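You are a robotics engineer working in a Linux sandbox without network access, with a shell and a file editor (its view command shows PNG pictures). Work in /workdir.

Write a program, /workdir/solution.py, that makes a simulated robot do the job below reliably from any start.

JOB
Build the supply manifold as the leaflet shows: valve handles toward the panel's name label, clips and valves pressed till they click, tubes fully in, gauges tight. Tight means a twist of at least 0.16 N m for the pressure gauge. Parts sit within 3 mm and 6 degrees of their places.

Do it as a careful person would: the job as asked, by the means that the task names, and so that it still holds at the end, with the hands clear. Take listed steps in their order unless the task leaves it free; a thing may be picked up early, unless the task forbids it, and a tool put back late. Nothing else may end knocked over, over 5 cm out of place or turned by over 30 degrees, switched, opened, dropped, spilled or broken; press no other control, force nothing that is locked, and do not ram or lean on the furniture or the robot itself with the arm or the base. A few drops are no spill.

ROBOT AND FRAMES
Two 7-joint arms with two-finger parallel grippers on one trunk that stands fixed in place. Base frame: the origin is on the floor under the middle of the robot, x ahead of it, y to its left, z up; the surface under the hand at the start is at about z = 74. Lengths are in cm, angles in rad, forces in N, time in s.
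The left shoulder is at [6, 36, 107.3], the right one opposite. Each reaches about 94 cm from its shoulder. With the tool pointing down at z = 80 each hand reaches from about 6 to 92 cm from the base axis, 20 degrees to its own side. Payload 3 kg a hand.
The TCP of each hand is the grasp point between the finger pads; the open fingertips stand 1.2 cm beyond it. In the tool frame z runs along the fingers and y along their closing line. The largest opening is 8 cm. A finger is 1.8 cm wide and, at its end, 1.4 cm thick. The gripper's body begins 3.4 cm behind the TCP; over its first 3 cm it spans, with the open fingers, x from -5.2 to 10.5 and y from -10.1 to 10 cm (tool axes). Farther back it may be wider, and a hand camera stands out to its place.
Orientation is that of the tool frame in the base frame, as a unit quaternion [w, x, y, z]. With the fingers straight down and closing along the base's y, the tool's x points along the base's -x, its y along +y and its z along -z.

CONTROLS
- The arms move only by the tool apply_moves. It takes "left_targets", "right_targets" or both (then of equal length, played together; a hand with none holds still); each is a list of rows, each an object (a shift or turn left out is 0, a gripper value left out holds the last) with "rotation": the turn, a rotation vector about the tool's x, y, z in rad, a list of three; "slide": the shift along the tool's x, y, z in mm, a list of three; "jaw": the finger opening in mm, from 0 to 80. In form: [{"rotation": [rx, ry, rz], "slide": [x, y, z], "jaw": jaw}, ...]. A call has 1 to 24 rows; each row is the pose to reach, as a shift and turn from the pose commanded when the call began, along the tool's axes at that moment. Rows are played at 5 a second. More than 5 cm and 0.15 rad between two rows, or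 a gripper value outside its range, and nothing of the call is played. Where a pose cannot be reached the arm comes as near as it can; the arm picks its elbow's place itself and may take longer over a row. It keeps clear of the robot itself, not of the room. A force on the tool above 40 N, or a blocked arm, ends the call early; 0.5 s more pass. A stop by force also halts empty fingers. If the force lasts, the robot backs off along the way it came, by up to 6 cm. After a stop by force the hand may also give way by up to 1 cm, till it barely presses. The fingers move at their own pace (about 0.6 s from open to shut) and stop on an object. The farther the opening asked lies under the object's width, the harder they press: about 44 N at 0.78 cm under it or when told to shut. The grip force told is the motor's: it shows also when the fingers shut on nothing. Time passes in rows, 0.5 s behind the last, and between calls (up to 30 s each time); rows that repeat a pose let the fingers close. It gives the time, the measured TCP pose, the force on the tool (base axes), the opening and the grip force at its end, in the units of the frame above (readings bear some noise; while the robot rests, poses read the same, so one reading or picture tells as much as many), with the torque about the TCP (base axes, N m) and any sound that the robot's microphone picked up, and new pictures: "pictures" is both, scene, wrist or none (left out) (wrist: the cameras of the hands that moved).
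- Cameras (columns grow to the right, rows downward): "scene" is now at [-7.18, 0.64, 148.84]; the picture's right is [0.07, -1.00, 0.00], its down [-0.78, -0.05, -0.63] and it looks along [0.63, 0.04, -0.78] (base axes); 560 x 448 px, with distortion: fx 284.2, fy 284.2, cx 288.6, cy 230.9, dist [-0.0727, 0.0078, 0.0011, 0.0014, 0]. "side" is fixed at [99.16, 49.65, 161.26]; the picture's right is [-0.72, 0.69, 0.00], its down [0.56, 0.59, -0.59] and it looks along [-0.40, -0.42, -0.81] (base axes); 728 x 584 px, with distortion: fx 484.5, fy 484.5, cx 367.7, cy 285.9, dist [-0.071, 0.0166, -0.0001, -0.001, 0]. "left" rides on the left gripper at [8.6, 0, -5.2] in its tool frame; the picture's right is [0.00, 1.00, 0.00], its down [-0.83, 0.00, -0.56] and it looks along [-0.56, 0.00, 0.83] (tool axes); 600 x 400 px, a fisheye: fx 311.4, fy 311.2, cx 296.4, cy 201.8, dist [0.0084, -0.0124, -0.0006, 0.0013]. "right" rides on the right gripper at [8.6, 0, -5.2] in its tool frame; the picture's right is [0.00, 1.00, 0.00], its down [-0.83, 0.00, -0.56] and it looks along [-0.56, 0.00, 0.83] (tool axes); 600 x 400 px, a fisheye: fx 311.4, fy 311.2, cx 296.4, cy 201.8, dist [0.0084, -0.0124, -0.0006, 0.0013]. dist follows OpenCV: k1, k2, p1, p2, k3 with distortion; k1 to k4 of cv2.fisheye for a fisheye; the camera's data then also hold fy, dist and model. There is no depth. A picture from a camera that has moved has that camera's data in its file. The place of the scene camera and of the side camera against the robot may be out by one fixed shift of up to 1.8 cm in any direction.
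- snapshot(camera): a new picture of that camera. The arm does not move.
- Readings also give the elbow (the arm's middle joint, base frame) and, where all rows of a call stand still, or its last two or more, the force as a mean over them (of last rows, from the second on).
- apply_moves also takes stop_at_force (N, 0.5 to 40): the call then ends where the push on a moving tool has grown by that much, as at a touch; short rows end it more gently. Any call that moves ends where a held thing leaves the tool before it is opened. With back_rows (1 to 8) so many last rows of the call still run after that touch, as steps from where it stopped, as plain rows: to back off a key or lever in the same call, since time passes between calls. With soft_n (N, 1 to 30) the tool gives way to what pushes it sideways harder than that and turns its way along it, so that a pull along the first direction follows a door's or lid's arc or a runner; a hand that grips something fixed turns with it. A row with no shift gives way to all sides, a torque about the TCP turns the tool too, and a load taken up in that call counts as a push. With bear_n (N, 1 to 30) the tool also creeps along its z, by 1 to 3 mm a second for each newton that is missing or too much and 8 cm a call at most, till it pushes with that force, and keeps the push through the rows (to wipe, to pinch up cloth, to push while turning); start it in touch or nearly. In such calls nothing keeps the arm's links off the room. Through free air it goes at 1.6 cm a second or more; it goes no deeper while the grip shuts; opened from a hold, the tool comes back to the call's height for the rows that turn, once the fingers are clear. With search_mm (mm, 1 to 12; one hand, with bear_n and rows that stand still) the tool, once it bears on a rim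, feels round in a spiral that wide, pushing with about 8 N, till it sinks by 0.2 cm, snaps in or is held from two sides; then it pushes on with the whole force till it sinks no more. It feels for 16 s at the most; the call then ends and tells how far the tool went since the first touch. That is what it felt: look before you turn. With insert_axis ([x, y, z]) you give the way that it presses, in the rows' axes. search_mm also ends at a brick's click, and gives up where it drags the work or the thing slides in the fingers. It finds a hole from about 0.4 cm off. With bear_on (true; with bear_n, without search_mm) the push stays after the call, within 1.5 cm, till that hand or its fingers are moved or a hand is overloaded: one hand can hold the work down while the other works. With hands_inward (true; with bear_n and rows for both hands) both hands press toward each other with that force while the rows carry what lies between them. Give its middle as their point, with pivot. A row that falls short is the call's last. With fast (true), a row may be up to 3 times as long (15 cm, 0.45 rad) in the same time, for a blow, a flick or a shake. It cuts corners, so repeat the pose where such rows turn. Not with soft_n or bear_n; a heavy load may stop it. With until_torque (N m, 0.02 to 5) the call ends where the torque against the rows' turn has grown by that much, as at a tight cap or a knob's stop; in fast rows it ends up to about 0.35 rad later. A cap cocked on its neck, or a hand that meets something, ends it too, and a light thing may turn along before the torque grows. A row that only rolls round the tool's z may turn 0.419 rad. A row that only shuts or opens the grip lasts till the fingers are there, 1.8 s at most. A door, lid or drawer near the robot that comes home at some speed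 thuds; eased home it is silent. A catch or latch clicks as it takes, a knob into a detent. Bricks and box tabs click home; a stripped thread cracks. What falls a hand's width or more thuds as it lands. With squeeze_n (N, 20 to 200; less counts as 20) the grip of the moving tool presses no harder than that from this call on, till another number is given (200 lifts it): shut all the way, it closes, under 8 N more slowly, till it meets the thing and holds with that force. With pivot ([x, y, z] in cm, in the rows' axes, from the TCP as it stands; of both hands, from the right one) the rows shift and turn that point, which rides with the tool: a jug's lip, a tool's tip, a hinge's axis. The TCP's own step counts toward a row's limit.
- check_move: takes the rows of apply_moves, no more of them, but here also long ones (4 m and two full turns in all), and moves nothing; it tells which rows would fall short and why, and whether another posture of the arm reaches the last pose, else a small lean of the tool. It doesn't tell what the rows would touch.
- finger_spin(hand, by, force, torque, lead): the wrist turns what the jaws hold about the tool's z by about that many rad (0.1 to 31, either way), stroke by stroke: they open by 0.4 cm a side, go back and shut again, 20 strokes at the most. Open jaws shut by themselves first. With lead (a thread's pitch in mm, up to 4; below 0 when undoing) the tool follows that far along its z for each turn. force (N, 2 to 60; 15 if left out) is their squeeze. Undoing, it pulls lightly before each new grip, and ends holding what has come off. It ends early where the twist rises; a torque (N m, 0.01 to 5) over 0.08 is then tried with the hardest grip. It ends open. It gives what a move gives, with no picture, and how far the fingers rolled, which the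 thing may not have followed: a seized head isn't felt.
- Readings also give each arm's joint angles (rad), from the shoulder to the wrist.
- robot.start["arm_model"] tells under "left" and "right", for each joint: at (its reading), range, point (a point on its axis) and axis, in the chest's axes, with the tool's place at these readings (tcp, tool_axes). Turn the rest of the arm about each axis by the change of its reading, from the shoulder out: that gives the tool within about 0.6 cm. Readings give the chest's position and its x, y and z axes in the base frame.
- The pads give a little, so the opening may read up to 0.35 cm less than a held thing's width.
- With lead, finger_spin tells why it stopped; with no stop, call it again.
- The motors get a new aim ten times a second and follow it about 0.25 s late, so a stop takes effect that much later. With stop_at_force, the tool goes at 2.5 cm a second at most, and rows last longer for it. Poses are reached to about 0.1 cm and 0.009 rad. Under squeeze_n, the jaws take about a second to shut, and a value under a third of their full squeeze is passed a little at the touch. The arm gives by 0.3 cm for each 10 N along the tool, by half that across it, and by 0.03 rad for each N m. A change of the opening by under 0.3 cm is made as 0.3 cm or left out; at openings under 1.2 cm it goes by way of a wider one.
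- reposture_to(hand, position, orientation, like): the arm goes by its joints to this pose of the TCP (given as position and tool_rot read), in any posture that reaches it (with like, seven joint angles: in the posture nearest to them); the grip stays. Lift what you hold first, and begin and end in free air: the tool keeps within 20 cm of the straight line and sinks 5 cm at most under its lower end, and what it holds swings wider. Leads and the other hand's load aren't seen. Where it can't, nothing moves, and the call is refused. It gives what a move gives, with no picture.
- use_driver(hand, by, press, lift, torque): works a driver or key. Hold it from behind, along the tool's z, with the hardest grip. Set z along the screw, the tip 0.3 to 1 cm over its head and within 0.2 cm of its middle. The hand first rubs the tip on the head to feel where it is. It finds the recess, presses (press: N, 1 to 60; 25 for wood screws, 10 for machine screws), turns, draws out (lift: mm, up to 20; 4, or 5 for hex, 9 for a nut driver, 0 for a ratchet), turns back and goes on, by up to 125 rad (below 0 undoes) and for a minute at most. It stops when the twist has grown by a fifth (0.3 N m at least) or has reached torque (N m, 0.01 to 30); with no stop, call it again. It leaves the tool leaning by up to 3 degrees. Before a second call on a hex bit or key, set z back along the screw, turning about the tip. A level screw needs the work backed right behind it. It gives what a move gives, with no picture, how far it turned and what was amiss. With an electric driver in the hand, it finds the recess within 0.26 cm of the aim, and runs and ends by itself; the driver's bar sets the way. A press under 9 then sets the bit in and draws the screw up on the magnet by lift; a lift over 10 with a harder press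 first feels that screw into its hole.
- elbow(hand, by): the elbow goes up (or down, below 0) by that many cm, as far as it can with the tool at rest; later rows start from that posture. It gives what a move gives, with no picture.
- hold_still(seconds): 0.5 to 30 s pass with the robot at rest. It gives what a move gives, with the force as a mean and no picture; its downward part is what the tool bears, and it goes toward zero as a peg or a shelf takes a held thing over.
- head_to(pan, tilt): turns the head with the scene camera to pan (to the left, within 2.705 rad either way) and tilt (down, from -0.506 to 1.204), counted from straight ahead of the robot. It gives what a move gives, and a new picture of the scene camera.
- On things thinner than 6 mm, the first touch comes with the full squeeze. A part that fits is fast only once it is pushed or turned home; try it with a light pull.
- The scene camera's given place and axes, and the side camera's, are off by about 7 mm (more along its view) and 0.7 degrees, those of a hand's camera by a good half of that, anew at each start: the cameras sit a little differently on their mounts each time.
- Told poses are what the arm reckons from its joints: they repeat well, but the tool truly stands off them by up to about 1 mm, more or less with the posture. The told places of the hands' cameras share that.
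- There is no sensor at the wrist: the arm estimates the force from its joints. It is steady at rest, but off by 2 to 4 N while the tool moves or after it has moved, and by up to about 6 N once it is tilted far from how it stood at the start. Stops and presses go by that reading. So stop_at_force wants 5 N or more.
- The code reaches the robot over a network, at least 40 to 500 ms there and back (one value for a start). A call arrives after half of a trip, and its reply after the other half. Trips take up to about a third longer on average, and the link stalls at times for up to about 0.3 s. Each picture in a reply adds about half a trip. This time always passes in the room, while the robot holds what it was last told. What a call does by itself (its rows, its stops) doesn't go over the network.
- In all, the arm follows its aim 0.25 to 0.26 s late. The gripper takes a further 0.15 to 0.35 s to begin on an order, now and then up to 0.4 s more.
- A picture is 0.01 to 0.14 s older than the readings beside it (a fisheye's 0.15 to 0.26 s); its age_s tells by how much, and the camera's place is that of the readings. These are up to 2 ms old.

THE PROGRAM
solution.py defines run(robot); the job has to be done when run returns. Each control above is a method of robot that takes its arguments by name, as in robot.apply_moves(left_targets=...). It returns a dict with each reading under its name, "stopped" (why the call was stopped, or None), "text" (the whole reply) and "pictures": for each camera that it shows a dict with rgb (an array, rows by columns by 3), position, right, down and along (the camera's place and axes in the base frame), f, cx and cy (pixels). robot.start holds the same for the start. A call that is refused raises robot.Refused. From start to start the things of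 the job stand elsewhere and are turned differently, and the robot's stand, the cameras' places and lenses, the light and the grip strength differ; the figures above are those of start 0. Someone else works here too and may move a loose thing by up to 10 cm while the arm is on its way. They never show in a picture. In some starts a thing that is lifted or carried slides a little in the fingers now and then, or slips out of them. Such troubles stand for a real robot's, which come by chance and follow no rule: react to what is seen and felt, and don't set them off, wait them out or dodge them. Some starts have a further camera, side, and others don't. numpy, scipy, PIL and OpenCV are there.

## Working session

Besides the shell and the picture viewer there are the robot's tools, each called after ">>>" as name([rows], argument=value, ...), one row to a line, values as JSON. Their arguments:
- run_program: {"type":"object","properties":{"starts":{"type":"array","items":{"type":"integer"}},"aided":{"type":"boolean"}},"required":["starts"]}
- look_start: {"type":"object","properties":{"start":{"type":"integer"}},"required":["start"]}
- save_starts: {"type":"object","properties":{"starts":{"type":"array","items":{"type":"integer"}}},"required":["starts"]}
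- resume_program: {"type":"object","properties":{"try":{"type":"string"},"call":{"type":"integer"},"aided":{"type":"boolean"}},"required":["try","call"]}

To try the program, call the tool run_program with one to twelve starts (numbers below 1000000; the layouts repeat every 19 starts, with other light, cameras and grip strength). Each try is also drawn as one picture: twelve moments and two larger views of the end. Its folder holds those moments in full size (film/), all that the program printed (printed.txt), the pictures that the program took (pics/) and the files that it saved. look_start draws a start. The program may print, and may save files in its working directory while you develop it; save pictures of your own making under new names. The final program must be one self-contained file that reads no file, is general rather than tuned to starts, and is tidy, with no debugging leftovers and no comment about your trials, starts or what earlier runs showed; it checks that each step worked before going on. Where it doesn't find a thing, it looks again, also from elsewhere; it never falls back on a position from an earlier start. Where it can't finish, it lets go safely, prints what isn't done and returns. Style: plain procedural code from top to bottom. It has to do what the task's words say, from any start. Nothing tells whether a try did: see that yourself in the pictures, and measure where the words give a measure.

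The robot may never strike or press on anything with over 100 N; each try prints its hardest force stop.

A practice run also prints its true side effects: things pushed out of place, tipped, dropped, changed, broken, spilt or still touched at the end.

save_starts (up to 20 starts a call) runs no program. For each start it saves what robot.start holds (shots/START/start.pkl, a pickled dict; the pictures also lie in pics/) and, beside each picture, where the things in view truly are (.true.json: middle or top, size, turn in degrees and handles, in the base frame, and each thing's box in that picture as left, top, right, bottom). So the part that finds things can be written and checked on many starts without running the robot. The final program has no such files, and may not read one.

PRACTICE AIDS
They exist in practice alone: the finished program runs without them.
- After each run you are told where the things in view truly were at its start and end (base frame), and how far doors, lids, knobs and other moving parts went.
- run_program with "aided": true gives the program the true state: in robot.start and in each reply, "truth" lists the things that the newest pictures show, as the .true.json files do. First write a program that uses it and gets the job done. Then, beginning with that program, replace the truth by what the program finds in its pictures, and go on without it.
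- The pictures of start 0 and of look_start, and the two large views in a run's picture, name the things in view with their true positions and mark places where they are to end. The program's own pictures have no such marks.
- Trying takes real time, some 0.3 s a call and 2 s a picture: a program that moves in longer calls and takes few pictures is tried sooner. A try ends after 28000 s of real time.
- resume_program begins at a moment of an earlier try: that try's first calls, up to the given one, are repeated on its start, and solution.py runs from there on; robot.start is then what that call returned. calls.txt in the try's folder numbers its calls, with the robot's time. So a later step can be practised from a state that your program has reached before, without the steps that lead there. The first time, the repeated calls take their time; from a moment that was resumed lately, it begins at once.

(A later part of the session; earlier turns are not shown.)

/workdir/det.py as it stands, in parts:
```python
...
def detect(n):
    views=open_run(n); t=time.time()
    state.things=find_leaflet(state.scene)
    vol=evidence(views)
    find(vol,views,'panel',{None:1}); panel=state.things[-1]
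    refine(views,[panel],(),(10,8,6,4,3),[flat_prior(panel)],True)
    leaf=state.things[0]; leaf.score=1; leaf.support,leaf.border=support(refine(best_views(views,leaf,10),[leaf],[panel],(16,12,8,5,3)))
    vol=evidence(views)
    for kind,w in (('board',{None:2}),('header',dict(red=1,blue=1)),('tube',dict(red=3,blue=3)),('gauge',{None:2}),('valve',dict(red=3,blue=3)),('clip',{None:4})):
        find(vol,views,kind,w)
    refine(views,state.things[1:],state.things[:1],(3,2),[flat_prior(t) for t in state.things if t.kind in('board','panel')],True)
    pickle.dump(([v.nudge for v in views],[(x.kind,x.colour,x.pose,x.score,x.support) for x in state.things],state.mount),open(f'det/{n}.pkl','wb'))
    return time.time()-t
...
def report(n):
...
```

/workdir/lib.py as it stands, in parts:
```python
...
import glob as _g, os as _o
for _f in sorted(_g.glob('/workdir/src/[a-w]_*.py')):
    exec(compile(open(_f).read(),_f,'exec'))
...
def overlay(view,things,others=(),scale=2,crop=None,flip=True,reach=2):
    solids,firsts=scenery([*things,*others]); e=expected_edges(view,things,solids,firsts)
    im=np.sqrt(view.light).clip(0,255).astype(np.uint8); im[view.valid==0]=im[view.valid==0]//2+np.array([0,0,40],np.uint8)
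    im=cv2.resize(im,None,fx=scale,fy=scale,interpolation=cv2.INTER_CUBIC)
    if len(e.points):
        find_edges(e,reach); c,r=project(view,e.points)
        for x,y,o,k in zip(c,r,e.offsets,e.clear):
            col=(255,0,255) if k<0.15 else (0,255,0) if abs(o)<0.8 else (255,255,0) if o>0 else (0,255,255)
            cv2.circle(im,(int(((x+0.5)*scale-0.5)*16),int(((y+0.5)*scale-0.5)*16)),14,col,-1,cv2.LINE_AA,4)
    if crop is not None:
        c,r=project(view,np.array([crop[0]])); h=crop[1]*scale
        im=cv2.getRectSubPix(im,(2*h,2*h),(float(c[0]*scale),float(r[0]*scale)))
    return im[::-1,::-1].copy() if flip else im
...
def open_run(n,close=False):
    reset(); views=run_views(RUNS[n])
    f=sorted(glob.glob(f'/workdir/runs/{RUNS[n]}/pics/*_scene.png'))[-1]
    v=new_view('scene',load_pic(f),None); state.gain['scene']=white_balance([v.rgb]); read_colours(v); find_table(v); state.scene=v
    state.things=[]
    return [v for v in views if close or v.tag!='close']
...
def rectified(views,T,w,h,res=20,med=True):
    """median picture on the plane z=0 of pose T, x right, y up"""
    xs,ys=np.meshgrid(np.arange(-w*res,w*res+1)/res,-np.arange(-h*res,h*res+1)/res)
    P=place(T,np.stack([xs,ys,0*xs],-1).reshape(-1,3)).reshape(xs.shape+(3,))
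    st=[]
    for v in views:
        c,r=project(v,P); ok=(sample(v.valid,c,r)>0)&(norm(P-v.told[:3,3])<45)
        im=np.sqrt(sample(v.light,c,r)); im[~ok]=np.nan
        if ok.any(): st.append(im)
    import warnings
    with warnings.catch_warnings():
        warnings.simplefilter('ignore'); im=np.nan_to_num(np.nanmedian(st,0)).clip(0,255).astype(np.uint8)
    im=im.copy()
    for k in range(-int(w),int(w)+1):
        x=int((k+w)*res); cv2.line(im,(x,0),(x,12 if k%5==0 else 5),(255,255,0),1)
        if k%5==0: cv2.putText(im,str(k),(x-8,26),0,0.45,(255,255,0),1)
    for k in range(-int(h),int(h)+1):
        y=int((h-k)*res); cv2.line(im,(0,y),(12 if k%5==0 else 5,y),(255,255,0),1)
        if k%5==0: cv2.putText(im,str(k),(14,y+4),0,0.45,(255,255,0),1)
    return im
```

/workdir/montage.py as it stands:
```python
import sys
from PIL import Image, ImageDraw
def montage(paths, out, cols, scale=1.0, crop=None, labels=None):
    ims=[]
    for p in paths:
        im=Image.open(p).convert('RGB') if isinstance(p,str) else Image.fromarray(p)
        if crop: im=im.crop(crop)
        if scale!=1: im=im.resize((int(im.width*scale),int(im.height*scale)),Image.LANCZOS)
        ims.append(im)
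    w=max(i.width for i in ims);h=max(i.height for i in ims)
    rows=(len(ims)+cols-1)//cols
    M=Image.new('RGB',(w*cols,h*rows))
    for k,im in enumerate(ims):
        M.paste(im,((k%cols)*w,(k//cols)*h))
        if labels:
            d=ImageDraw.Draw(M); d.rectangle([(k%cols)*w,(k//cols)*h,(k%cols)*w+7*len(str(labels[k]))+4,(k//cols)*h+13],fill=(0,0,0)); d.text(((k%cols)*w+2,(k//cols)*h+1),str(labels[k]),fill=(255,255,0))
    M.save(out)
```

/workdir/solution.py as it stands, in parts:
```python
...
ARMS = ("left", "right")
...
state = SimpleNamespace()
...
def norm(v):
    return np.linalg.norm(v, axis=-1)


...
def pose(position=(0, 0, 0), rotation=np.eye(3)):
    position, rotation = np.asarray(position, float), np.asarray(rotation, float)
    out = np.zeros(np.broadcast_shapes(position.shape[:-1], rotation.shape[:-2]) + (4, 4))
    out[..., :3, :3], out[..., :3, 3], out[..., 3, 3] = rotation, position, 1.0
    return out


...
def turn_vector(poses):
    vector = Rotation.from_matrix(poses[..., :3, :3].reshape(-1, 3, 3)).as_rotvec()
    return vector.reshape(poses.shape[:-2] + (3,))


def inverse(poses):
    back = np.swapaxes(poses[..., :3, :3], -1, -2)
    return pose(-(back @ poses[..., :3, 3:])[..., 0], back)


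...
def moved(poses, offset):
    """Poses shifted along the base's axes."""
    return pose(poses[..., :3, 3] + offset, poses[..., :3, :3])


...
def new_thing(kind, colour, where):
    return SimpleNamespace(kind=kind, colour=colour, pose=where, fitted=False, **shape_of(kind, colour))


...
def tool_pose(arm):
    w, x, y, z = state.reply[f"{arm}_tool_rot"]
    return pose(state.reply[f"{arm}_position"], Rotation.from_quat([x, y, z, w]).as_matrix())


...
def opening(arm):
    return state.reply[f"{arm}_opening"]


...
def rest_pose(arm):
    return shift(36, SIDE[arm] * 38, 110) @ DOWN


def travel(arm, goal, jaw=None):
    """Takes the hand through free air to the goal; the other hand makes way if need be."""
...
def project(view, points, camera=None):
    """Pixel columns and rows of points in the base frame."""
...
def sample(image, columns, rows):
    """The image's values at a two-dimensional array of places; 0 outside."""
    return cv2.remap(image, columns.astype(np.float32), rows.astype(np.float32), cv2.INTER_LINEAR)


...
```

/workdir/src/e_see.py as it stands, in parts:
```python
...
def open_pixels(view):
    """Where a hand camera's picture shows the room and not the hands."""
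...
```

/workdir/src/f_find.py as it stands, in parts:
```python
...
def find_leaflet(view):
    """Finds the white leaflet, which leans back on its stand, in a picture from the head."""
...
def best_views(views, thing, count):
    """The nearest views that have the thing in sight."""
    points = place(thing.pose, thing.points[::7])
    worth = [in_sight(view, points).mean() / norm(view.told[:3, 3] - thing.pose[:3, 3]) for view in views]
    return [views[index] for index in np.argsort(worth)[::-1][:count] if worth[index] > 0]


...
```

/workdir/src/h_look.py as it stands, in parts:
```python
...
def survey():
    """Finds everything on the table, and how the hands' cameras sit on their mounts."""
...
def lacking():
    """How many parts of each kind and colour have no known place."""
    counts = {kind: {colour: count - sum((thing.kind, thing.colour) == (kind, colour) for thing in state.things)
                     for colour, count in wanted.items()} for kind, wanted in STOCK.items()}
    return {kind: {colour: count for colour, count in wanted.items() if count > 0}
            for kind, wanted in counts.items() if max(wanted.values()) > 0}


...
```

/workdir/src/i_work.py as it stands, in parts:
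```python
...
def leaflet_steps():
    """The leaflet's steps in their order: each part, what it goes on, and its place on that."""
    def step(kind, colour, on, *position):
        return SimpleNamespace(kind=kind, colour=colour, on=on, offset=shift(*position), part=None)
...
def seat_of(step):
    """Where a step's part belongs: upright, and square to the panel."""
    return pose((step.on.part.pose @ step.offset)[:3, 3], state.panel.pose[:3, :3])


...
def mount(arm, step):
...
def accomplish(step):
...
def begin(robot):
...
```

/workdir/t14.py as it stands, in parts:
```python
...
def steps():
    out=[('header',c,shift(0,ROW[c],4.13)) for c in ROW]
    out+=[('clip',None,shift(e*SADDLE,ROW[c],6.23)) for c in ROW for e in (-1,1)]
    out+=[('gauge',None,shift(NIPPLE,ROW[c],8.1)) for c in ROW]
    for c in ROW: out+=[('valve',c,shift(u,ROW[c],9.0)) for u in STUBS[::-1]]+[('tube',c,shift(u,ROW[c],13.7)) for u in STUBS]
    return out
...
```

```bash
cd /workdir && cp src/x_dev.py old_x_dev.py && cat > src/x_dev.py <<'EOF'


# ---- dev helpers
import pickle, time, traceback, os, resource
DEV = SimpleNamespace(calls=0, views=[])
def log(*a):
    with open('log.txt','a') as f: f.write(' '.join(map(str,a))+'\n')
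def sp(T):
    return f"{np.round(T[:3,3],2)} r{np.round(np.degrees(turn_vector(T)),1)}"
class Counted:
    def __init__(s,r): s.r=r
    def __getattr__(s,k):
        v=getattr(s.r,k)
        if k in ('start','Refused'): return v
        def f(**a):
            DEV.calls+=1
            return v(**a)
        return f
_command=command
def command(control,**a):
    r=_command(control,**a)
    arms=[k for k in ARMS if k+'_targets' in a or a.get('hand')==k]
    extra=[l for l in r['text'].split('\n') if not any(l.startswith(k) for k in ('left_','right_','clock','chest','head','left joints allow','right joints allow'))]
    opts={k:(np.round(v,2).tolist() if isinstance(v,list) else v) for k,v in a.items() if 'targets' not in k and k!='hand'}
    for arm in arms or ['left']:
        rows=a.get(arm+'_targets')
        last='' if not rows else f"{len(rows)}r {np.round(rows[-1]['slide'],1)} {np.round(norm(np.array(rows[-1]['rotation'])),2)} j{np.round(rows[-1].get('jaw',-1))}"
        log(f"  #{DEV.calls} {r['clock']:.1f} {control[:5]} {arm[0]} {last} {opts or ''} -> p={r[arm+'_position']} F={r.get(arm+'_mean force',r[arm+'_wrist_force'])} M={r[arm+'_wrist_torque']} o={opening(arm)} g={r[arm+'_gripper_force']} | {' / '.join(extra)}")
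    return r
def light(things): return [{k:v for k,v in vars(t).items() if k not in ('solids','size','spacing','rims','dense','points')} for t in things]
_look=look
def look(arm):
    v=_look(arm); v.n=DEV.calls+1
    log(f"  #{DEV.calls} look {arm} pic {v.n}")
    with open('views.pkl','ab') as f:
        pickle.dump(dict(n=v.n,arm=arm,hands=v.hands,loads=[([t is l for t in state.things].index(True),s) for l,s in v.loads],things=light(state.things),mount=dict(state.mount),
          tool={a:tool_pose(a) for a in ARMS},holds={a:([t is h.thing for t in state.things].index(True),h.grasp,h.width) for a,h in state.holds.items()}),f)
    return v
_refine=refine
def refine(views,things,*a,**k):
    found=_refine(views,things,*a,**k)
    if len(views)<=2 and OVERLAYS:
        for e in found:
            im=np.sqrt(e.view.light).clip(0,255).astype(np.uint8); im=cv2.resize(im,None,fx=2,fy=2,interpolation=cv2.INTER_CUBIC)
            c,r=project(e.view,e.points)
            for x,y,o,q in zip(c,r,e.offsets,e.clear):
                col=(255,0,255) if q<0.15 else (0,255,0) if abs(o)<0.8 else (255,255,0) if o>0 else (0,255,255)
                cv2.circle(im,(int(((x+0.5)*2-0.5)*16),int(((y+0.5)*2-0.5)*16)),20,col,-1,cv2.LINE_AA,4)
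            cv2.imwrite(f"o{e.view.n:04d}_{things[0].kind if len(things)==1 else 'all'}.jpg",im[...,::-1])
    return found
def traced(name,after=None,before=None):
    inner=globals()[name]
    def outer(*a,**k):
        b=before(*a,**k) if before else None
        try: r=inner(*a,**k)
        except Setback as e:
            log(f'!! {name}: {e}'); raise
        if after: log(f'{name}:',after(b,r,*a,**k))
        return r
    globals()[name]=outer
traced('fit_held',lambda b,r,arm,views:f"{state.holds[arm].thing.kind} sup {state.holds[arm].thing.support:.2f} moved in tool {sp(inverse(state.holds[arm].grasp)@b)} now {sp(state.holds[arm].thing.pose)}",lambda arm,views:state.holds[arm].grasp)
traced('fit_panel',lambda b,r,*a:f"sup {state.panel.support:.2f}/{state.panel.border:.0f} moved {sp(inverse(b)@state.panel.pose)}",lambda *a:state.panel.pose)
traced('astray',lambda b,r,views,things,upd=():' '.join(f"{t.kind[0]}{getattr(t,'support',-1):.2f}/{getattr(t,'border',0):.0f}" for t in things if best_views(views,t,1))+' | '+' '.join(sp(moved(t.pose@inverse(pose(rotation=p[:3,:3])),-p[:3,3])) for t,p in zip(upd,b) if t)+f' GONE {[(t.kind,np.round(t.pose[:3,3],1)) for t in r]}'*bool(r),lambda views,things,upd=():[t.pose if t else None for t in upd])
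traced('plan_step',lambda b,p,c,seat:f"{time.process_time()-b:.1f}s cost {p.cost:.1f}"+(f" {p.thing.kind} at {sp(p.thing.pose)} {p.arm} w{p.width:.2f} grasp {sp(p.grasp)} lean {np.degrees(np.arccos(np.clip(-(p.thing.pose@p.grasp)[2,2],-1,1))):.0f} way {p.way and (sp(p.way.grasp),round(float(p.way.room),1))} mounting {p.mounting} goal {sp(p.goal)}" if np.isfinite(p.cost) else ''),lambda *a:time.process_time())
traced('mount',lambda b,r,arm,step:f"DONE {step.kind} off seat {sp(inverse(seat_of(step))@step.part.pose)} in panel {sp(inverse(state.panel.pose)@step.part.pose)}")
traced('hand_over',lambda *a:'DONE',lambda giver,way:log('handover',giver,sp(way.meeting),'take',sp(way.grasp),way.width,way.room))
traced('search',lambda *a:f'lacking {lacking()}')
traced('set_down',lambda *a:'DONE'); traced('pick',lambda *a:'DONE'); traced('line_up',lambda *a:'DONE'); traced('travel')
traced('survey',lambda *a:f'cpu {time.process_time():.0f} lacking {lacking()}\n'+'\n'.join(f"   {t.kind} {t.colour} {sp(t.pose)} {getattr(t,'support',0):.2f}" for t in state.things)+f"\n mounts {[sp(m) for m in state.mount.values()]}")
def checkpoint():
    d={k:v for k,v in vars(state).items() if k not in ('robot','reply','things','panel','steps','holds','lost','model','ground')}
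    idx=lambda t:None if t is None else [t is o for o in state.things].index(True)
    d.update(things=light(state.things),panel=idx(state.panel),parts=[idx(s.part) for s in state.steps],ground=cv2.imencode('.png',np.round((state.ground-70)*100).astype(np.uint16))[1],
             holds={a:dict(vars(h),thing=idx(h.thing)) for a,h in state.holds.items()},model=state.model)
    pickle.dump(d,open(f'state{DEV.calls:04d}.pkl','wb')); log(f'== checkpoint {DEV.calls}')
def restore(d):
    vars(state).update(d); state.lost=[]; state.things=[]
    for t in d['things']:
        n=new_thing(t['kind'],t['colour'],t['pose']); vars(n).update(t); state.things.append(n)
    state.panel=state.things[d['panel']]; state.steps=leaflet_steps()
    for s,i in zip(state.steps,d['parts']): s.part=None if i is None else state.things[i]
    state.holds={a:SimpleNamespace(**dict(h,thing=state.things[h['thing']])) for a,h in d['holds'].items()}
    state.ground=(cv2.imdecode(d['ground'],-1)/100+70).astype(np.float32)
traced('advance',None,lambda step:checkpoint())
def run(robot):
    np.set_printoptions(linewidth=250,suppress=True,legacy='1.25')
    robot=Counted(robot)
    try:
        if RESUME:
            import base64
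            restore(pickle.loads(base64.b64decode(RESUME))); state.robot,state.reply=robot,robot.start; DEV.calls=RESUME_CALL
        else:
            begin(robot); survey(); state.steps=leaflet_steps()
        dev_job()
        for arm in ARMS: travel(arm,rest_pose(arm))
    except Exception: print(traceback.format_exc()); log(traceback.format_exc())
    print('clock',state.reply['clock'],'cpu',round(time.process_time()),'MB',resource.getrusage(0).ru_maxrss//1000)
def dev_job():
    for i in ORDER or range(20):
        if not state.steps[i].part and not accomplish(state.steps[i]): break
EOF
cat > build.py <<'EOF'
"""python3 build.py [--final] [--order 0,1,2] [--resume RUN CALL] [--extra file] [--quiet]"""
import sys,glob,base64
a=sys.argv[1:]
s=''.join(open(f).read() for f in sorted(glob.glob('/workdir/src/[a-w]_*.py')))
if '--final' not in a:
    s+=open('/workdir/src/x_dev.py').read()
    s+=f"\nORDER={eval('['+a[a.index('--order')+1]+']') if '--order' in a else None}\nOVERLAYS={'--quiet' not in a}\nRESUME=None\n"
    if '--resume' in a:
        run,call=a[a.index('--resume')+1:][:2]
        s+=f"RESUME={base64.b64encode(open(f'/workdir/runs/{run}/state{int(call):04d}.pkl','rb').read())!r}\nRESUME_CALL={int(call)}\n"
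    if '--extra' in a: s+=open(a[a.index('--extra')+1]).read()
open('/workdir/solution.py','w').write(s); compile(s,'solution.py','exec'); print(len(s.split('\n')),'lines')
EOF
for f in src/[b-g]_*.py; do head -c 3 $f | od -c | head -1; tail -c 3 $f | od -c | head -1; done; python3 build.py --order 0,1,2,3,4,5,8,9,10,11; python3 -m pyflakes solution.py 2>&1 | head
python3 - <<'EOF'
import re
s=open('/workdir/lib.py').read()
s=s.replace("; im[view.valid==0]=im[view.valid==0]//2+np.array([0,0,40],np.uint8)","")
s=s.replace("ok=(sample(v.valid,c,r)>0)","ok=(sample(open_pixels(v),c,r)>0)")
open('/workdir/lib.py','w').write(s)
EOF
export OMP_NUM_THREADS=1 OPENBLAS_NUM_THREADS=1; cat > t16.py <<'EOF'
from lib import *
import resource
n=int(sys.argv[1])
views=open_run(n); state.holds={}; state.lost=[]; state.pegs=[]
def look_ahead(): state.things=find_leaflet(state.scene)
import lib
lib.look_ahead=look_ahead; lib.tour=lambda:views
t=time.time(); survey(); print(time.time()-t,lacking(),resource.getrusage(0).ru_maxrss//1000)
pickle.dump(([v.nudge for v in views],[(x.kind,x.colour,x.pose,0,getattr(x,'support',1)) for x in state.things],state.mount),open(f'det/{n}.pkl','wb'))
from det import report; report(n)
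EOF
python3 t16.py 16 & python3 t16.py 11; wait
```

```text
0000000   #       -
0000000  \n  \n  \n
0000000   #       -
0000000  \n  \n  \n
0000000   #       -
0000000  \n  \n  \n
0000000   #       -
0000000   e   d  \n
0000000   #       -
0000000   p   t  \n
0000000   #       -
0000000   t   )  \n
2117 lines
python3.13: No module named pyflakes
20.798721313476562 {} 723
11 24 w0.14 leaf z0.4 board:0.57 | 
20.797619819641113 {} 723
16 24 w0.18 leaf z0.3 board:0.57 | 
```

```bash
cd /workdir && sed -i "s#s=''.join(open(f).read() for f in sorted(glob.glob('/workdir/src/\[a-w\]_\*.py')))#s='\\\\n\\\\n\\\\n'.join(open(f).read().strip() for f in sorted(glob.glob('/workdir/src/[a-w]_*.py')))+'\\\\n'#" build.py && python3 build.py --order 0,1,2,3,4,5,8,9,10,11
(for i in $(seq 1 20); do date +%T; ps aux --sort=-rss | head -4 | cut -c1-150; sleep 20; done > ps.txt 2>&1 &)
```

```text
2121 lines
```

>>> run_program(starts=[16,11])

```text
start 16: the program ran to its end; ended at 701 s after 374 calls; force stops 0; side effects: none; picture: runs/016_start16/film.png
truly, at the start (base frame, cm): manifold panel middle [66.5, 9.6, 77.4], turned -92.0 degrees; red ended header middle [60.5, 54.3, 77.4], turned 172.0 degrees; red tube middle [51.8, 37.4, 78.6], turned -89.0 degrees; red tube middle [58.8, 37.5, 78.6], turned -89.0 degrees; red tube middle [65.8, 37.6, 78.6], turned -89.0 degrees; blue ended header middle [55.6, -35.3, 77.5], turned 172.0 degrees; blue tube middle [51.2, -19.6, 78.6], turned -87.0 degrees; blue tube middle [58.2, -19.2, 78.6], turned -87.0 degrees; blue tube middle [65.2, -18.8, 78.6], turned -87.0 degrees; red handled valve middle [68.1, 46.4, 76.1], turned -86.0 degrees; red handled valve middle [76.3, 37.9, 76.1], turned 174.0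 degrees; red handled valve middle [47.4, 38.0, 76.1], turned -102.0 degrees; pressure gauge middle [76.1, 44.9, 77.0], turned 62.0 degrees; bracket clip middle [49.5, 27.9, 74.6], turned 79.0 degrees; bracket clip middle [69.2, 30.2, 75.5], turned 75.0 degrees; blue handled valve middle [56.0, -26.7, 76.1], turned -132.0 degrees
truly, at the end (base frame, cm): manifold panel middle [66.5, 9.6, 77.4], turned -92.0 degrees; red ended header middle [71.5, 9.3, 79.4], turned -92.0 degrees; red tube middle [51.8, 37.4, 78.6], turned -89.0 degrees; red tube middle [58.8, 37.5, 78.6], turned -89.0 degrees; red tube middle [71.4, 6.9, 88.1], turned 107.0 degrees; blue ended header middle [62.7, 9.7, 79.4], turned -92.0 degrees; blue tube middle [51.2, -19.6, 78.6], turned -87.0 degrees; blue tube middle [58.2, -19.2, 78.6], turned -87.0 degrees; blue tube middle [65.2, -18.8, 78.6], turned -87.0 degrees; red handled valve middle [71.0, 12.4, 83.3], turned -91.0 degrees; red handled valve middle [71.1, 17.7, 83.2], turned 89.0 degrees; red handled valve middle [70.7, 7.0, 83.2], turned 87.0 degrees; pressure gauge middle [76.1, 44.9, 77.0], turned 62.0 degrees; bracket clip middle [71.1, -2.8, 80.4], turned -91.0 degrees; bracket clip middle [72.0, 21.6, 80.4], turned 88.0 degrees; blue handled valve middle [56.0, -26.7, 76.1], turned -132.0 degrees
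header  0.12
header  0.07
clip clicked 0.07
clip clicked 0.05
clip  0.14
clip clicked 0.06
valve  0.13
valve  0.14
valve  0.31
tube  0.26
clock 700.8 cpu 47 MB 721

start 11: the program ran to its end; ended at 869 s after 497 calls; force stops 2, the hardest at 43 N; side effects: none; picture: runs/016_start11/film.png
truly, at the start (base frame, cm): manifold panel middle [56.9, 1.1, 77.4], turned -14.0 degrees; red ended header middle [60.2, 43.5, 77.5], turned 5.0 degrees; red tube middle [46.5, 26.6, 78.6], turned -86.0 degrees; red tube middle [53.5, 27.1, 78.6], turned -86.0 degrees; red tube middle [60.5, 27.6, 78.6], turned -86.0 degrees; blue ended header middle [57.4, -42.6, 77.5], turned 3.0 degrees; blue tube middle [46.3, -30.3, 78.6], turned -87.0 degrees; blue tube middle [53.3, -30.0, 78.6], turned -87.0 degrees; blue tube middle [60.3, -29.6, 78.6], turned -87.0 degrees; red handled valve middle [55.0, 34.9, 76.3], turned 167.0 degrees; red handled valve middle [49.8, 17.9, 75.8], turned -69.0 degrees; red handled valve middle [69.7, 25.7, 76.1], turned -132.0 degrees; pressure gauge middle [71.1, 34.5, 77.0], turned 26.0 degrees; bracket clip middle [42.9, 21.7, 75.5], turned 126.0 degrees; bracket clip middle [62.0, 35.9, 75.5], turned 23.0 degrees; blue handled valve middle [40.9, -36.6, 75.4], turned -16.0 degrees
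truly, at the end (base frame, cm): manifold panel middle [57.0, 1.1, 77.4], turned -14.0 degrees; red ended header middle [58.2, 5.9, 79.4], turned -14.0 degrees; red tube middle [46.1, -15.9, 77.8], turned -134.0 degrees; red tube middle [46.1, 45.6, 77.8], turned 109.0 degrees; red tube middle [60.6, 5.4, 88.1], turned -6.0 degrees; blue ended header middle [56.1, -2.7, 79.5], turned -14.0 degrees; blue tube middle [46.3, -30.3, 78.6], turned -87.0 degrees; blue tube middle [53.3, -30.0, 78.6], turned -87.0 degrees; blue tube middle [60.3, -29.6, 78.6], turned -87.0 degrees; red handled valve middle [49.9, 7.3, 83.3], turned -14.0 degrees; red handled valve middle [55.2, 6.0, 83.3], turned -14.0 degrees; red handled valve middle [60.4, 4.7, 83.2], turned 167.0 degrees; pressure gauge middle [71.1, 34.5, 77.0], turned 27.0 degrees; bracket clip middle [67.9, -5.5, 80.4], turned 166.0 degrees; bracket clip middle [46.3, 8.9, 80.4], turned 166.0 degrees; blue handled valve middle [40.9, -36.6, 75.4], turned -11.0 degrees
header  0.13
header  0.34
clip clicked 0.13
clip clicked 0.17
Setback: a tube is no longer where it was
clip  -0.53
clip clicked 0.37
Setback: the left hand did not get to its aim (stopped in row 6 (left hand): the held thing left the tool; the commanded pose is now the measured one)
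Setback: the left hand did not get to its aim (stopped in row 7 (left hand): the held thing left the tool; the commanded pose is now the measured one)
Setback: a tube is no longer where it was
valve  0.12
valve clicked 0.22
valve clicked 0.18
tube  0.02
clock 868.7 cpu 78 MB 723
```

```bash
cd /workdir; head -12 ps.txt; grep -v '^  #' runs/016_start16/log.txt | cut -c1-260 | sed -n 1,400p | grep -v -e '^astray' -e '^fit_panel' -e '^==' 
```

```text
20:14:52
USER       PID %CPU %MEM    VSZ   RSS TTY      STAT START   TIME COMMAND
root         1  0.2  0.3  65232 13388 ?        S<Ll 16:59   0:30 /process_api --firecracker-init --addr 0.0.0.0:2024 --max-ws-buffer-size 32768 --bloc
agent      450  0.0  0.1   6176  5200 ?        Rs   16:59   0:00 bash /dev/fd/3
20:15:12
USER       PID %CPU %MEM    VSZ   RSS TTY      STAT START   TIME COMMAND
root         1  0.2  0.3  65232 13388 ?        S<Ll 16:59   0:30 /process_api --firecracker-init --addr 0.0.0.0:2024 --max-ws-buffer-size 32768 --bloc
agent      450  0.0  0.1   6176  5200 ?        Ss   16:59   0:00 bash /dev/fd/3
20:15:32
USER       PID %CPU %MEM    VSZ   RSS TTY      STAT START   TIME COMMAND
survey: cpu 24 lacking {}
   leaflet None [80.59  7.87 74.3 ] r[-0.3 29.8  0.9] 0.00
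   panel None [66.5   9.66 74.13] r[ -0.1   0.1 -92.1] 0.87
   board None [ 61.89 -22.96  73.96] r[ -0.   -0.1 -87. ] 0.62
   board None [62.23 41.61 74.01] r[  0.1  -0.  -89.3] 0.57
   header red [60.54 54.12 76.33] r[ -1.9  21.7 170.6] 0.71
   header blue [ 55.55 -35.23  76.34] r[ -0.   -0.  172.1] 0.61
   tube blue [ 58.21 -19.16  78.62] r[ -0.1  -0.1 129.6] 0.92
   tube red [65.82 37.68 78.66] r[ -0.   -0.  129.6] 0.88
   tube red [58.81 37.61 78.64] r[ -0.    0.1 129.6] 0.87
   tube blue [ 51.22 -19.53  78.63] r[ -0.1   0.  129.6] 0.85
   tube blue [ 65.2  -18.8   78.63] r[ -0.1  -0.1 158.4] 0.81
   tube red [51.8  37.53 78.65] r[  0.1   0.  158.4] 0.79
   gauge None [ 72.87 -18.2   77.  ] r[ -0.1   0.5 -46.4] 0.79
   gauge None [76.14 45.02 77.04] r[ -0.5   0.3 -81.3] 0.74
   valve blue [ 56.36 -26.25  76.24] r[ 46.8  77.4 -16.7] 0.74
   valve red [68.16 47.1  76.25] r[12.7 90.5 18.9] 0.72
   valve blue [ 67.84 -23.01  76.29] r[ 51.2  77.7 -45.5] 0.71
   valve blue [ 47.24 -15.28  76.22] r[-85.9  70.  103.7] 0.67
   valve red [76.9  37.9  76.24] r[ 81.1  49.2 -58.6] 0.67
   valve red [47.62 38.72 76.25] r[24.7 84.7  6.4] 0.63
   clip None [ 61.24 -12.19  75.44] r[-0.   0.  19.9] 0.91
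   clip None [ 71.1  -11.07  75.45] r[-0.   0.  82.6] 0.92
   clip None [69.21 30.22 75.47] r[ 0.   0.1 74.8] 0.91
   clip None [49.53 27.97 74.59] r[   0.    -0.  -101.1] 0.79
 mounts ['[-0.02  0.68  0.82] r[ 0.   0.5 -0.2]', '[ 0.38  0.16 -0.41] r[0.  0.6 0.3]', '[0. 0. 0.] r[0. 0. 0.]']
plan_step: 0.3s cost 3.0 header at [60.54 54.12 76.33] r[ -1.9  21.7 170.6] left w2.90 grasp [-0.3  0.   1.3] r[180.   0.   0.] lean 14 way None mounting True goal [71.5   9.48 78.25] r[ -0.1   0.1 -92.1]
fit_held: header sup 0.71 moved in tool [-0.15  0.11 -0.02] r[-0.7 -0.2 -0. ] now [60.73 54.3  80.24] r[ -2.3  20.6 170.7]
pick: DONE
fit_held: header sup 0.64 moved in tool [-0.06 -0.09 -0.03] r[-0.   0.1  0.1] now [71.65  9.57 85.29] r[ -0.3   0.4 -92.1]
fit_held: header sup 0.67 moved in tool [-0.   -0.02  0.07] r[-0.   0.2  0. ] now [71.44  9.55 82.62] r[ -0.1  -0.2 -92.2]
line_up: DONE
fit_held: header sup 0.64 moved in tool [ 0.03  0.01 -0.03] r[ 1.6 -0.3 -0. ] now [71.54  9.57 78.3 ] r[  1.3  -1.  -92.1]
mount: DONE header off seat [0.17 0.03 0.2 ] r[ 0.1 -0.2 -0.1] in panel [0.17 5.03 4.33] r[ 0.1 -0.2 -0.1]
plan_step: 0.1s cost 2.4 header at [ 55.55 -35.23  76.34] r[ -0.   -0.  172.1] right w2.90 grasp [-0.3  0.   1.3] r[180.   0.   0.] lean 0 way None mounting True goal [62.74  9.85 78.22] r[  0.   -0.  -92.2]
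fit_held: header sup 0.73 moved in tool [-0.18  0.01  0.1 ] r[-0.4 -0.   0.2] now [ 55.72 -35.26  80.33] r[ -0.2  -0.4 172. ]
pick: DONE
fit_held: header sup 0.75 moved in tool [0.02 0.05 0.02] r[0.5 0.2 0. ] now [62.78  9.8  85.21] r[  0.4  -0.5 -92.3]
fit_held: header sup 0.72 moved in tool [0.02 0.02 0.01] r[-0.3 -0.1  0. ] now [62.57  9.76 82.7 ] r[ -0.5   0.6 -92.3]
fit_held: header sup 0.75 moved in tool [-0.01  0.01 -0.  ] r[-0.  0. -0.] now [62.58  9.72 82.71] r[  0.1  -0.  -91.8]
line_up: DONE
fit_held: header sup 0.77 moved in tool [-0.08 -0.03  0.01] r[-0.4  0.2 -0. ] now [62.6   9.82 78.26] r[ -0.2   0.5 -92. ]
mount: DONE header off seat [-0.08  0.03 -0.03] r[-0.   0.6  0.4] in panel [-0.08 -3.77  4.1 ] r[-0.   0.6  0.4]
plan_step: 0.7s cost 1.6 clip at [69.21 30.22 75.47] r[ 0.   0.1 74.8] left w5.80 grasp [-0.    0.    0.85] r[180.   0.   0.] lean 0 way None mounting True goal [71.86 21.62 80.29] r[ -0.   -0.  -92.1]
fit_held: clip sup 0.67 moved in tool [0.02 0.03 0.08] r[0.6 0.6 0.6] now [69.27 30.22 79.47] r[ 0.8 -0.2 74.5]
pick: DONE
fit_held: clip sup 0.94 moved in tool [-0.02 -0.   -0.01] r[-0.1  0.3  0.1] now [71.84 21.55 84.41] r[  0.3  -0.1 -92.3]
fit_held: clip sup 0.95 moved in tool [-0.02  0.04  0.06] r[-0.2 -0.3 -0.5] now [71.99 21.84 81.89] r[  0.   -0.1 -91.8]
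fit_held: clip sup 0.95 moved in tool [ 0.   -0.   -0.01] r[ 0.1 -0.1  0.4] now [71.98 21.71 81.9 ] r[ -0.3   0.1 -92.2]
line_up: DONE
fit_held: clip sup 0.64 moved in tool [-0.   -0.   -0.01] r[ 0.1 -0.  -0.5] now [71.98 21.68 80.39] r[ -0.1   0.1 -91.9]
mount: DONE clip off seat [0.04 0.   0.07] r[-0.2 -0.   0.3] in panel [-12.16   5.     6.3 ] r[-0.2 -0.   0.3]
plan_step: 0.3s cost 1.7 clip at [49.53 27.97 74.59] r[   0.    -0.  -101.1] left w5.80 grasp [0.45 0.   0.85] r[180.   0.   0.] lean 0 way None mounting True goal [71.04 -2.61 80.27] r[  0.1   0.  -92.2]
fit_held: clip sup 0.93 moved in tool [ 0.02 -0.    0.04] r[0.  0.8 0.4] now [49.51 27.98 78.62] r[  -1.    -0.9 -101.1]
pick: DONE
fit_held: clip sup 0.92 moved in tool [0.09 0.   0.04] r[ 0.2 -1.3  0.2] now [70.98 -2.57 84.21] r[ -1.3  -0.5 -92.8]
fit_held: clip sup 0.94 moved in tool [0.02 0.   0.02] r[-0.  -0.1 -0.1] now [71.17 -2.62 81.85] r[  0.2   0.1 -91.8]
line_up: DONE
fit_held: clip sup 0.90 moved in tool [-0.  0. -0.] r[0.8 0.1 1.2] now [71.07 -2.77 80.35] r[ -0.6   0.2 -92.5]
mount: DONE clip off seat [ 0.02 -0.01  0.11] r[-0.4 -0.2  0.5] in panel [12.22  4.99  6.34] r[-0.4 -0.2  0.5]
plan_step: 0.5s cost 5.6 clip at [ 61.24 -12.19  75.44] r[-0.   0.  19.9] right w1.80 grasp [-0.    0.    0.85] r[127.3 127.3   0. ] lean 0 way ('[-0.    0.    0.65] r[  0. 180.   0.]', 3.0) mounting True goal [63.29 22.09 80.29] r[ -0.   -0.  -92.2]
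fit_held: clip sup 0.81 moved in tool [-0.01  0.    0.09] r[0.1 0.  0.2] now [ 61.27 -12.3   79.43] r[ 0.   0.4 19.7]
pick: DONE
handover right [58.81 12.66 95.19] r[ 53.1 -82.5  71.6] take [ 0.    0.   -0.65] r[ 0. -0.  0.] 5.8 3.0391383
fit_held: clip sup 0.81 moved in tool [ 0.05 -0.06  0.05] r[ 0.4 -0.4  0.2] now [58.74 12.69 95.13] r[ 52.8 -82.5  71.4]
fit_held: clip sup 0.79 moved in tool [ 0.2  -0.06 -0.4 ] r[1.4 7.2 1.9] now [58.79 13.11 95.39] r[ 47.1 -77.6  75.4]
hand_over: DONE
fit_held: clip sup 0.81 moved in tool [ 0.19 -0.    0.21] r[-0.5 -0.8 -1.1] now [63.26 22.23 84.08] r[ -0.6  -1.1 -91.4]
fit_held: clip sup 0.76 moved in tool [-0.07  0.02  0.07] r[ 0.  -1.4 -0.1] now [63.27 21.99 81.89] r[ -1.   -0.9 -92.1]
fit_held: clip sup 0.78 moved in tool [-0.   -0.01  0.  ] r[-0.1  0.8 -0. ] now [63.18 22.15 81.92] r[  0.6   0.7 -92. ]
fit_held: clip sup 0.70 moved in tool [-0.03  0.02 -0.01] r[-0.1 -0.7 -0.3] now [63.23 22.06 81.93] r[ -0.3  -0.3 -91.7]
line_up: DONE
fit_held: clip sup 0.69 moved in tool [-0.21  0.09  0.14] r[-0.1 -3.5  0.1] now [63.16 22.08 80.47] r[ -3.1  -2.7 -91.9]
mount: DONE clip off seat [ 0.06 -0.01  0.06] r[-0.1 -3.3  0.2] in panel [-12.14  -3.81   6.29] r[-0.1 -3.3  0.2]
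plan_step: 0.2s cost 2.4 clip at [ 71.1  -11.07  75.45] r[-0.   0.  82.6] right w5.80 grasp [-0.    0.    0.85] r[  0. 180.   0.] lean 0 way None mounting True goal [62.28 -2.29 80.29] r[ -0.    0.1 -92.2]
fit_held: clip sup 0.69 moved in tool [0.1  0.04 0.05] r[-0.4  1.1 -1. ] now [ 70.96 -11.09  79.44] r[-0.4  1.3 83.4]
pick: DONE
fit_held: clip sup 0.91 moved in tool [ 0.06  0.02 -0.01] r[ 0.1 -0.   0.6] now [62.25 -2.29 84.37] r[  0.3  -0.2 -92.4]
fit_held: clip sup 0.88 moved in tool [-0.01 -0.01 -0.02] r[0.5 0.4 0.6] now [62.18 -2.5  81.91] r[ -0.2  -0.5 -92.9]
line_up: DONE
fit_held: clip sup 0.80 moved in tool [0.06 0.01 0.03] r[ 0.4 -3.9  1.2] now [62.22 -2.43 80.37] r[  3.5   1.8 -94.3]
mount: DONE clip off seat [-0.06 -0.    0.06] r[ 0.8  3.2 -1.3] in panel [12.14 -3.8   6.29] r[ 0.8  3.2 -1.3]
plan_step: 1.5s cost 6.8 valve at [47.62 38.72 76.25] r[24.7 84.7  6.4] left w2.60 grasp [-0.59  0.34 -2.68] r[ 19.6  73.2 -25.6] lean 19 way ('[-0.  -0.  -0.3] r[  0.   0. -75.]', 2.1) mounting True goal [71.4   6.85 83.26] r[ -0.    0.  -92.1]
fit_held: valve sup 0.61 moved in tool [0.12 0.08 0.01] r[-2.8  1.   2.4] now [47.45 38.93 80.31] r[29.8 86.2  8. ]
pick: DONE
handover left [58.24 12.57 92.22] r[ 37.8  28.7 -66.2] take [ 0.  -0.   0.7] r[-109.6  142.8   -0. ] 2.759171738751532 2.256926
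fit_held: valve sup 0.60 moved in tool [-0.1   0.01  0.06] r[ 5.7  0.2 -1. ] now [58.19 12.56 92.38] r[ 37.2  30.  -71.5]
fit_held: valve sup 0.72 moved in tool [ 0.03  0.03 -0.04] r[1.7 0.1 1.6] now [58.15 12.59 92.45] r[ 35.5  29.4 -73.1]
hand_over: DONE
fit_held: valve sup 0.72 moved in tool [0.06 0.02 0.02] r[ 0.  -0.3 -0.2] now [71.27  6.79 88.12] r[ -0.    0.  -92.1]
fit_held: valve sup 0.74 moved in tool [-0.01 -0.   -0.03] r[0.1 0.1 0.1] now [71.45  6.96 85.48] r[ -0.    0.1 -92.3]
line_up: DONE
fit_held: valve sup 0.76 moved in tool [-0.03  0.01  0.02] r[-0.2 -1.2  0.3] now [71.39  6.98 83.21] r[  1.   -1.  -92.5]
mount: DONE valve off seat [-0.03 -0.18  0.24] r[ 1.3 -0.1 -0.8] in panel [2.48 4.87 9.26] r[ 1.3 -0.1 -0.8]
plan_step: 0.7s cost 7.8 valve at [68.16 47.1  76.25] r[12.7 90.5 18.9] left w2.60 grasp [-0.68  0.18  2.8 ] r[119.3 -15.7 119.3] lean 5 way ('[-0.13 -0.13 -2.58] r[ -17.6   -7.3 -134.1]', 2.3) mounting True goal [71.67 12.35 83.11] r[ -0.    0.  -92.1]
fit_held: valve sup 0.91 moved in tool [ 0.12 -0.04  0.01] r[ 1.7 -0.3 -2.1] now [68.24 47.09 80.36] r[13.4 88.2 22.3]
pick: DONE
handover left [68.5   2.52 92.48] r[-64.3  54.7  35.5] take [-0.13 -0.13 -2.58] r[ -17.6   -7.3 -134.1] 2.598922581937206 2.1584256
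fit_held: valve sup 0.78 moved in tool [-0.05 -0.03  0.07] r[-2.1 -1.3 -0.9] now [68.46  2.47 92.61] r[-65.9  55.   33.3]
fit_held: valve sup 0.84 moved in tool [-0.07  0.01 -0.03] r[-0.4 -0.7  0.3] now [68.44  2.4  92.48] r[-66.6  55.7  33.3]
hand_over: DONE
fit_held: valve sup 0.83 moved in tool [0.09 0.   0.  ] r[-0.4  0.1 -1.1] now [71.62 12.2  88.  ] r[ -0.1   0.3 -91.3]
fit_held: valve sup 0.81 moved in tool [0.01 0.02 0.03] r[-0.3 -0.  -0.4] now [71.58 12.41 85.42] r[ -0.2   0.4 -91.3]
line_up: DONE
fit_held: valve sup 0.81 moved in tool [-0.01  0.03 -0.33] r[ 0.4  0.5 -0.9] now [71.59 12.44 83.23] r[ -0.5  -0.4 -90.6]
mount: DONE valve off seat [-0.05 -0.01  0.16] r[ 0.3 -0.6  0.9] in panel [-3.    4.99  9.19] r[ 0.3 -0.6  0.9]
plan_step: 1.5s cost 9.2 valve at [76.9  37.9  76.24] r[ 81.1  49.2 -58.6] left w2.60 grasp [-0.59  0.34 -2.62] r[ 27.4 102.3 -21. ] lean 17 way ('[-0.13 -0.13 -2.58] r[-5.9 14.2 44.7]', 3.2) mounting True goal [71.78 17.79 83.11] r[ -0.    0.1 -92. ]
fit_held: valve sup 0.68 moved in tool [0.07 0.05 0.03] r[ 0.7  0.2 -0.9] now [77.01 38.08 80.38] r[ 81.8  52.  -57.4]
pick: DONE
handover left [62.09 -0.26 93.23] r[ 41.1  26.4 -33.9] take [ 0.13 -0.13  2.58] r[ -63.5 -153.3   -8.4] 2.598922581937206 3.213505
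fit_held: valve sup 0.69 moved in tool [-0.1  -0.01  0.03] r[-0.3 -0.2  0.1] now [62.05 -0.38 93.17] r[ 41.4  26.1 -34.1]
fit_held: valve sup 0.55 moved in tool [ 0.16  0.04 -0.11] r[-0.5 -1.8  0.3] now [62.14 -0.5  93.29] r[ 40.   24.8 -34.9]
hand_over: DONE
fit_held: valve sup 0.74 moved in tool [-0.04 -0.01  0.01] r[ 0.5 -0.5  0. ] now [71.69 17.8  87.99] r[ -0.3   0.6 -91.9]
fit_held: valve sup 0.80 moved in tool [0.04 0.01 0.01] r[-0.4 -0.1  0.1] now [71.77 17.73 85.51] r[ -0.2  -0.1 -92.1]
line_up: DONE
fit_held: valve sup 0.63 moved in tool [-0.02  0.02 -0.35] r[-0.6 -1.2  0.2] now [71.78 17.7  83.37] r[ -1.3  -1.  -92.5]
mount: DONE valve off seat [0.02 0.   0.36] r[-0.3 -1.1  0.6] in panel [-8.31  4.94  9.36] r[-0.3 -1.1  0.6]
plan_step: 2.0s cost 0.7 tube at [65.82 37.68 78.66] r[ -0.   -0.  129.6] left w1.58 grasp [-0.   0.   0.7] r[127.3 127.3  -0. ] lean 0 way None mounting True goal [71.18  6.95 88.02] r[  0.    0.  -92.1]
fit_held: tube sup 0.80 moved in tool [-0.04  0.04  0.02] r[0.  0.1 0. ] now [65.91 37.9  82.6 ] r[  0.   -0.1 129.6]
pick: DONE
fit_held: tube sup 0.90 moved in tool [ 0.3  -0.02 -0.21] r[0.3 0.8 0. ] now [71.3   7.31 93.17] r[  1.2   0.4 -92.1]
fit_held: tube sup 0.82 moved in tool [-0.02 -0.01 -0.02] r[-0.   0.1 -0.2] now [71.38  7.1  90.57] r[ -0.1  -0.  -92.4]
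fit_held: tube sup 0.87 moved in tool [-0.    0.   -0.06] r[-0.   0.2  0.1] now [71.54  7.19 90.56] r[ -0.2   0.5 -91.9]
line_up: DONE
fit_held: tube sup 0.74 moved in tool [ 0.06 -0.01 -0.01] r[ 0.5  0.6 -0.1] now [71.59  7.24 88.3 ] r[  0.4   0.9 -91.8]
mount: DONE tube off seat [0.03 0.04 0.13] r[0.1 0.6 0.3] in panel [ 2.41  4.98 14.1 ] r[0.1 0.6 0.3]
```

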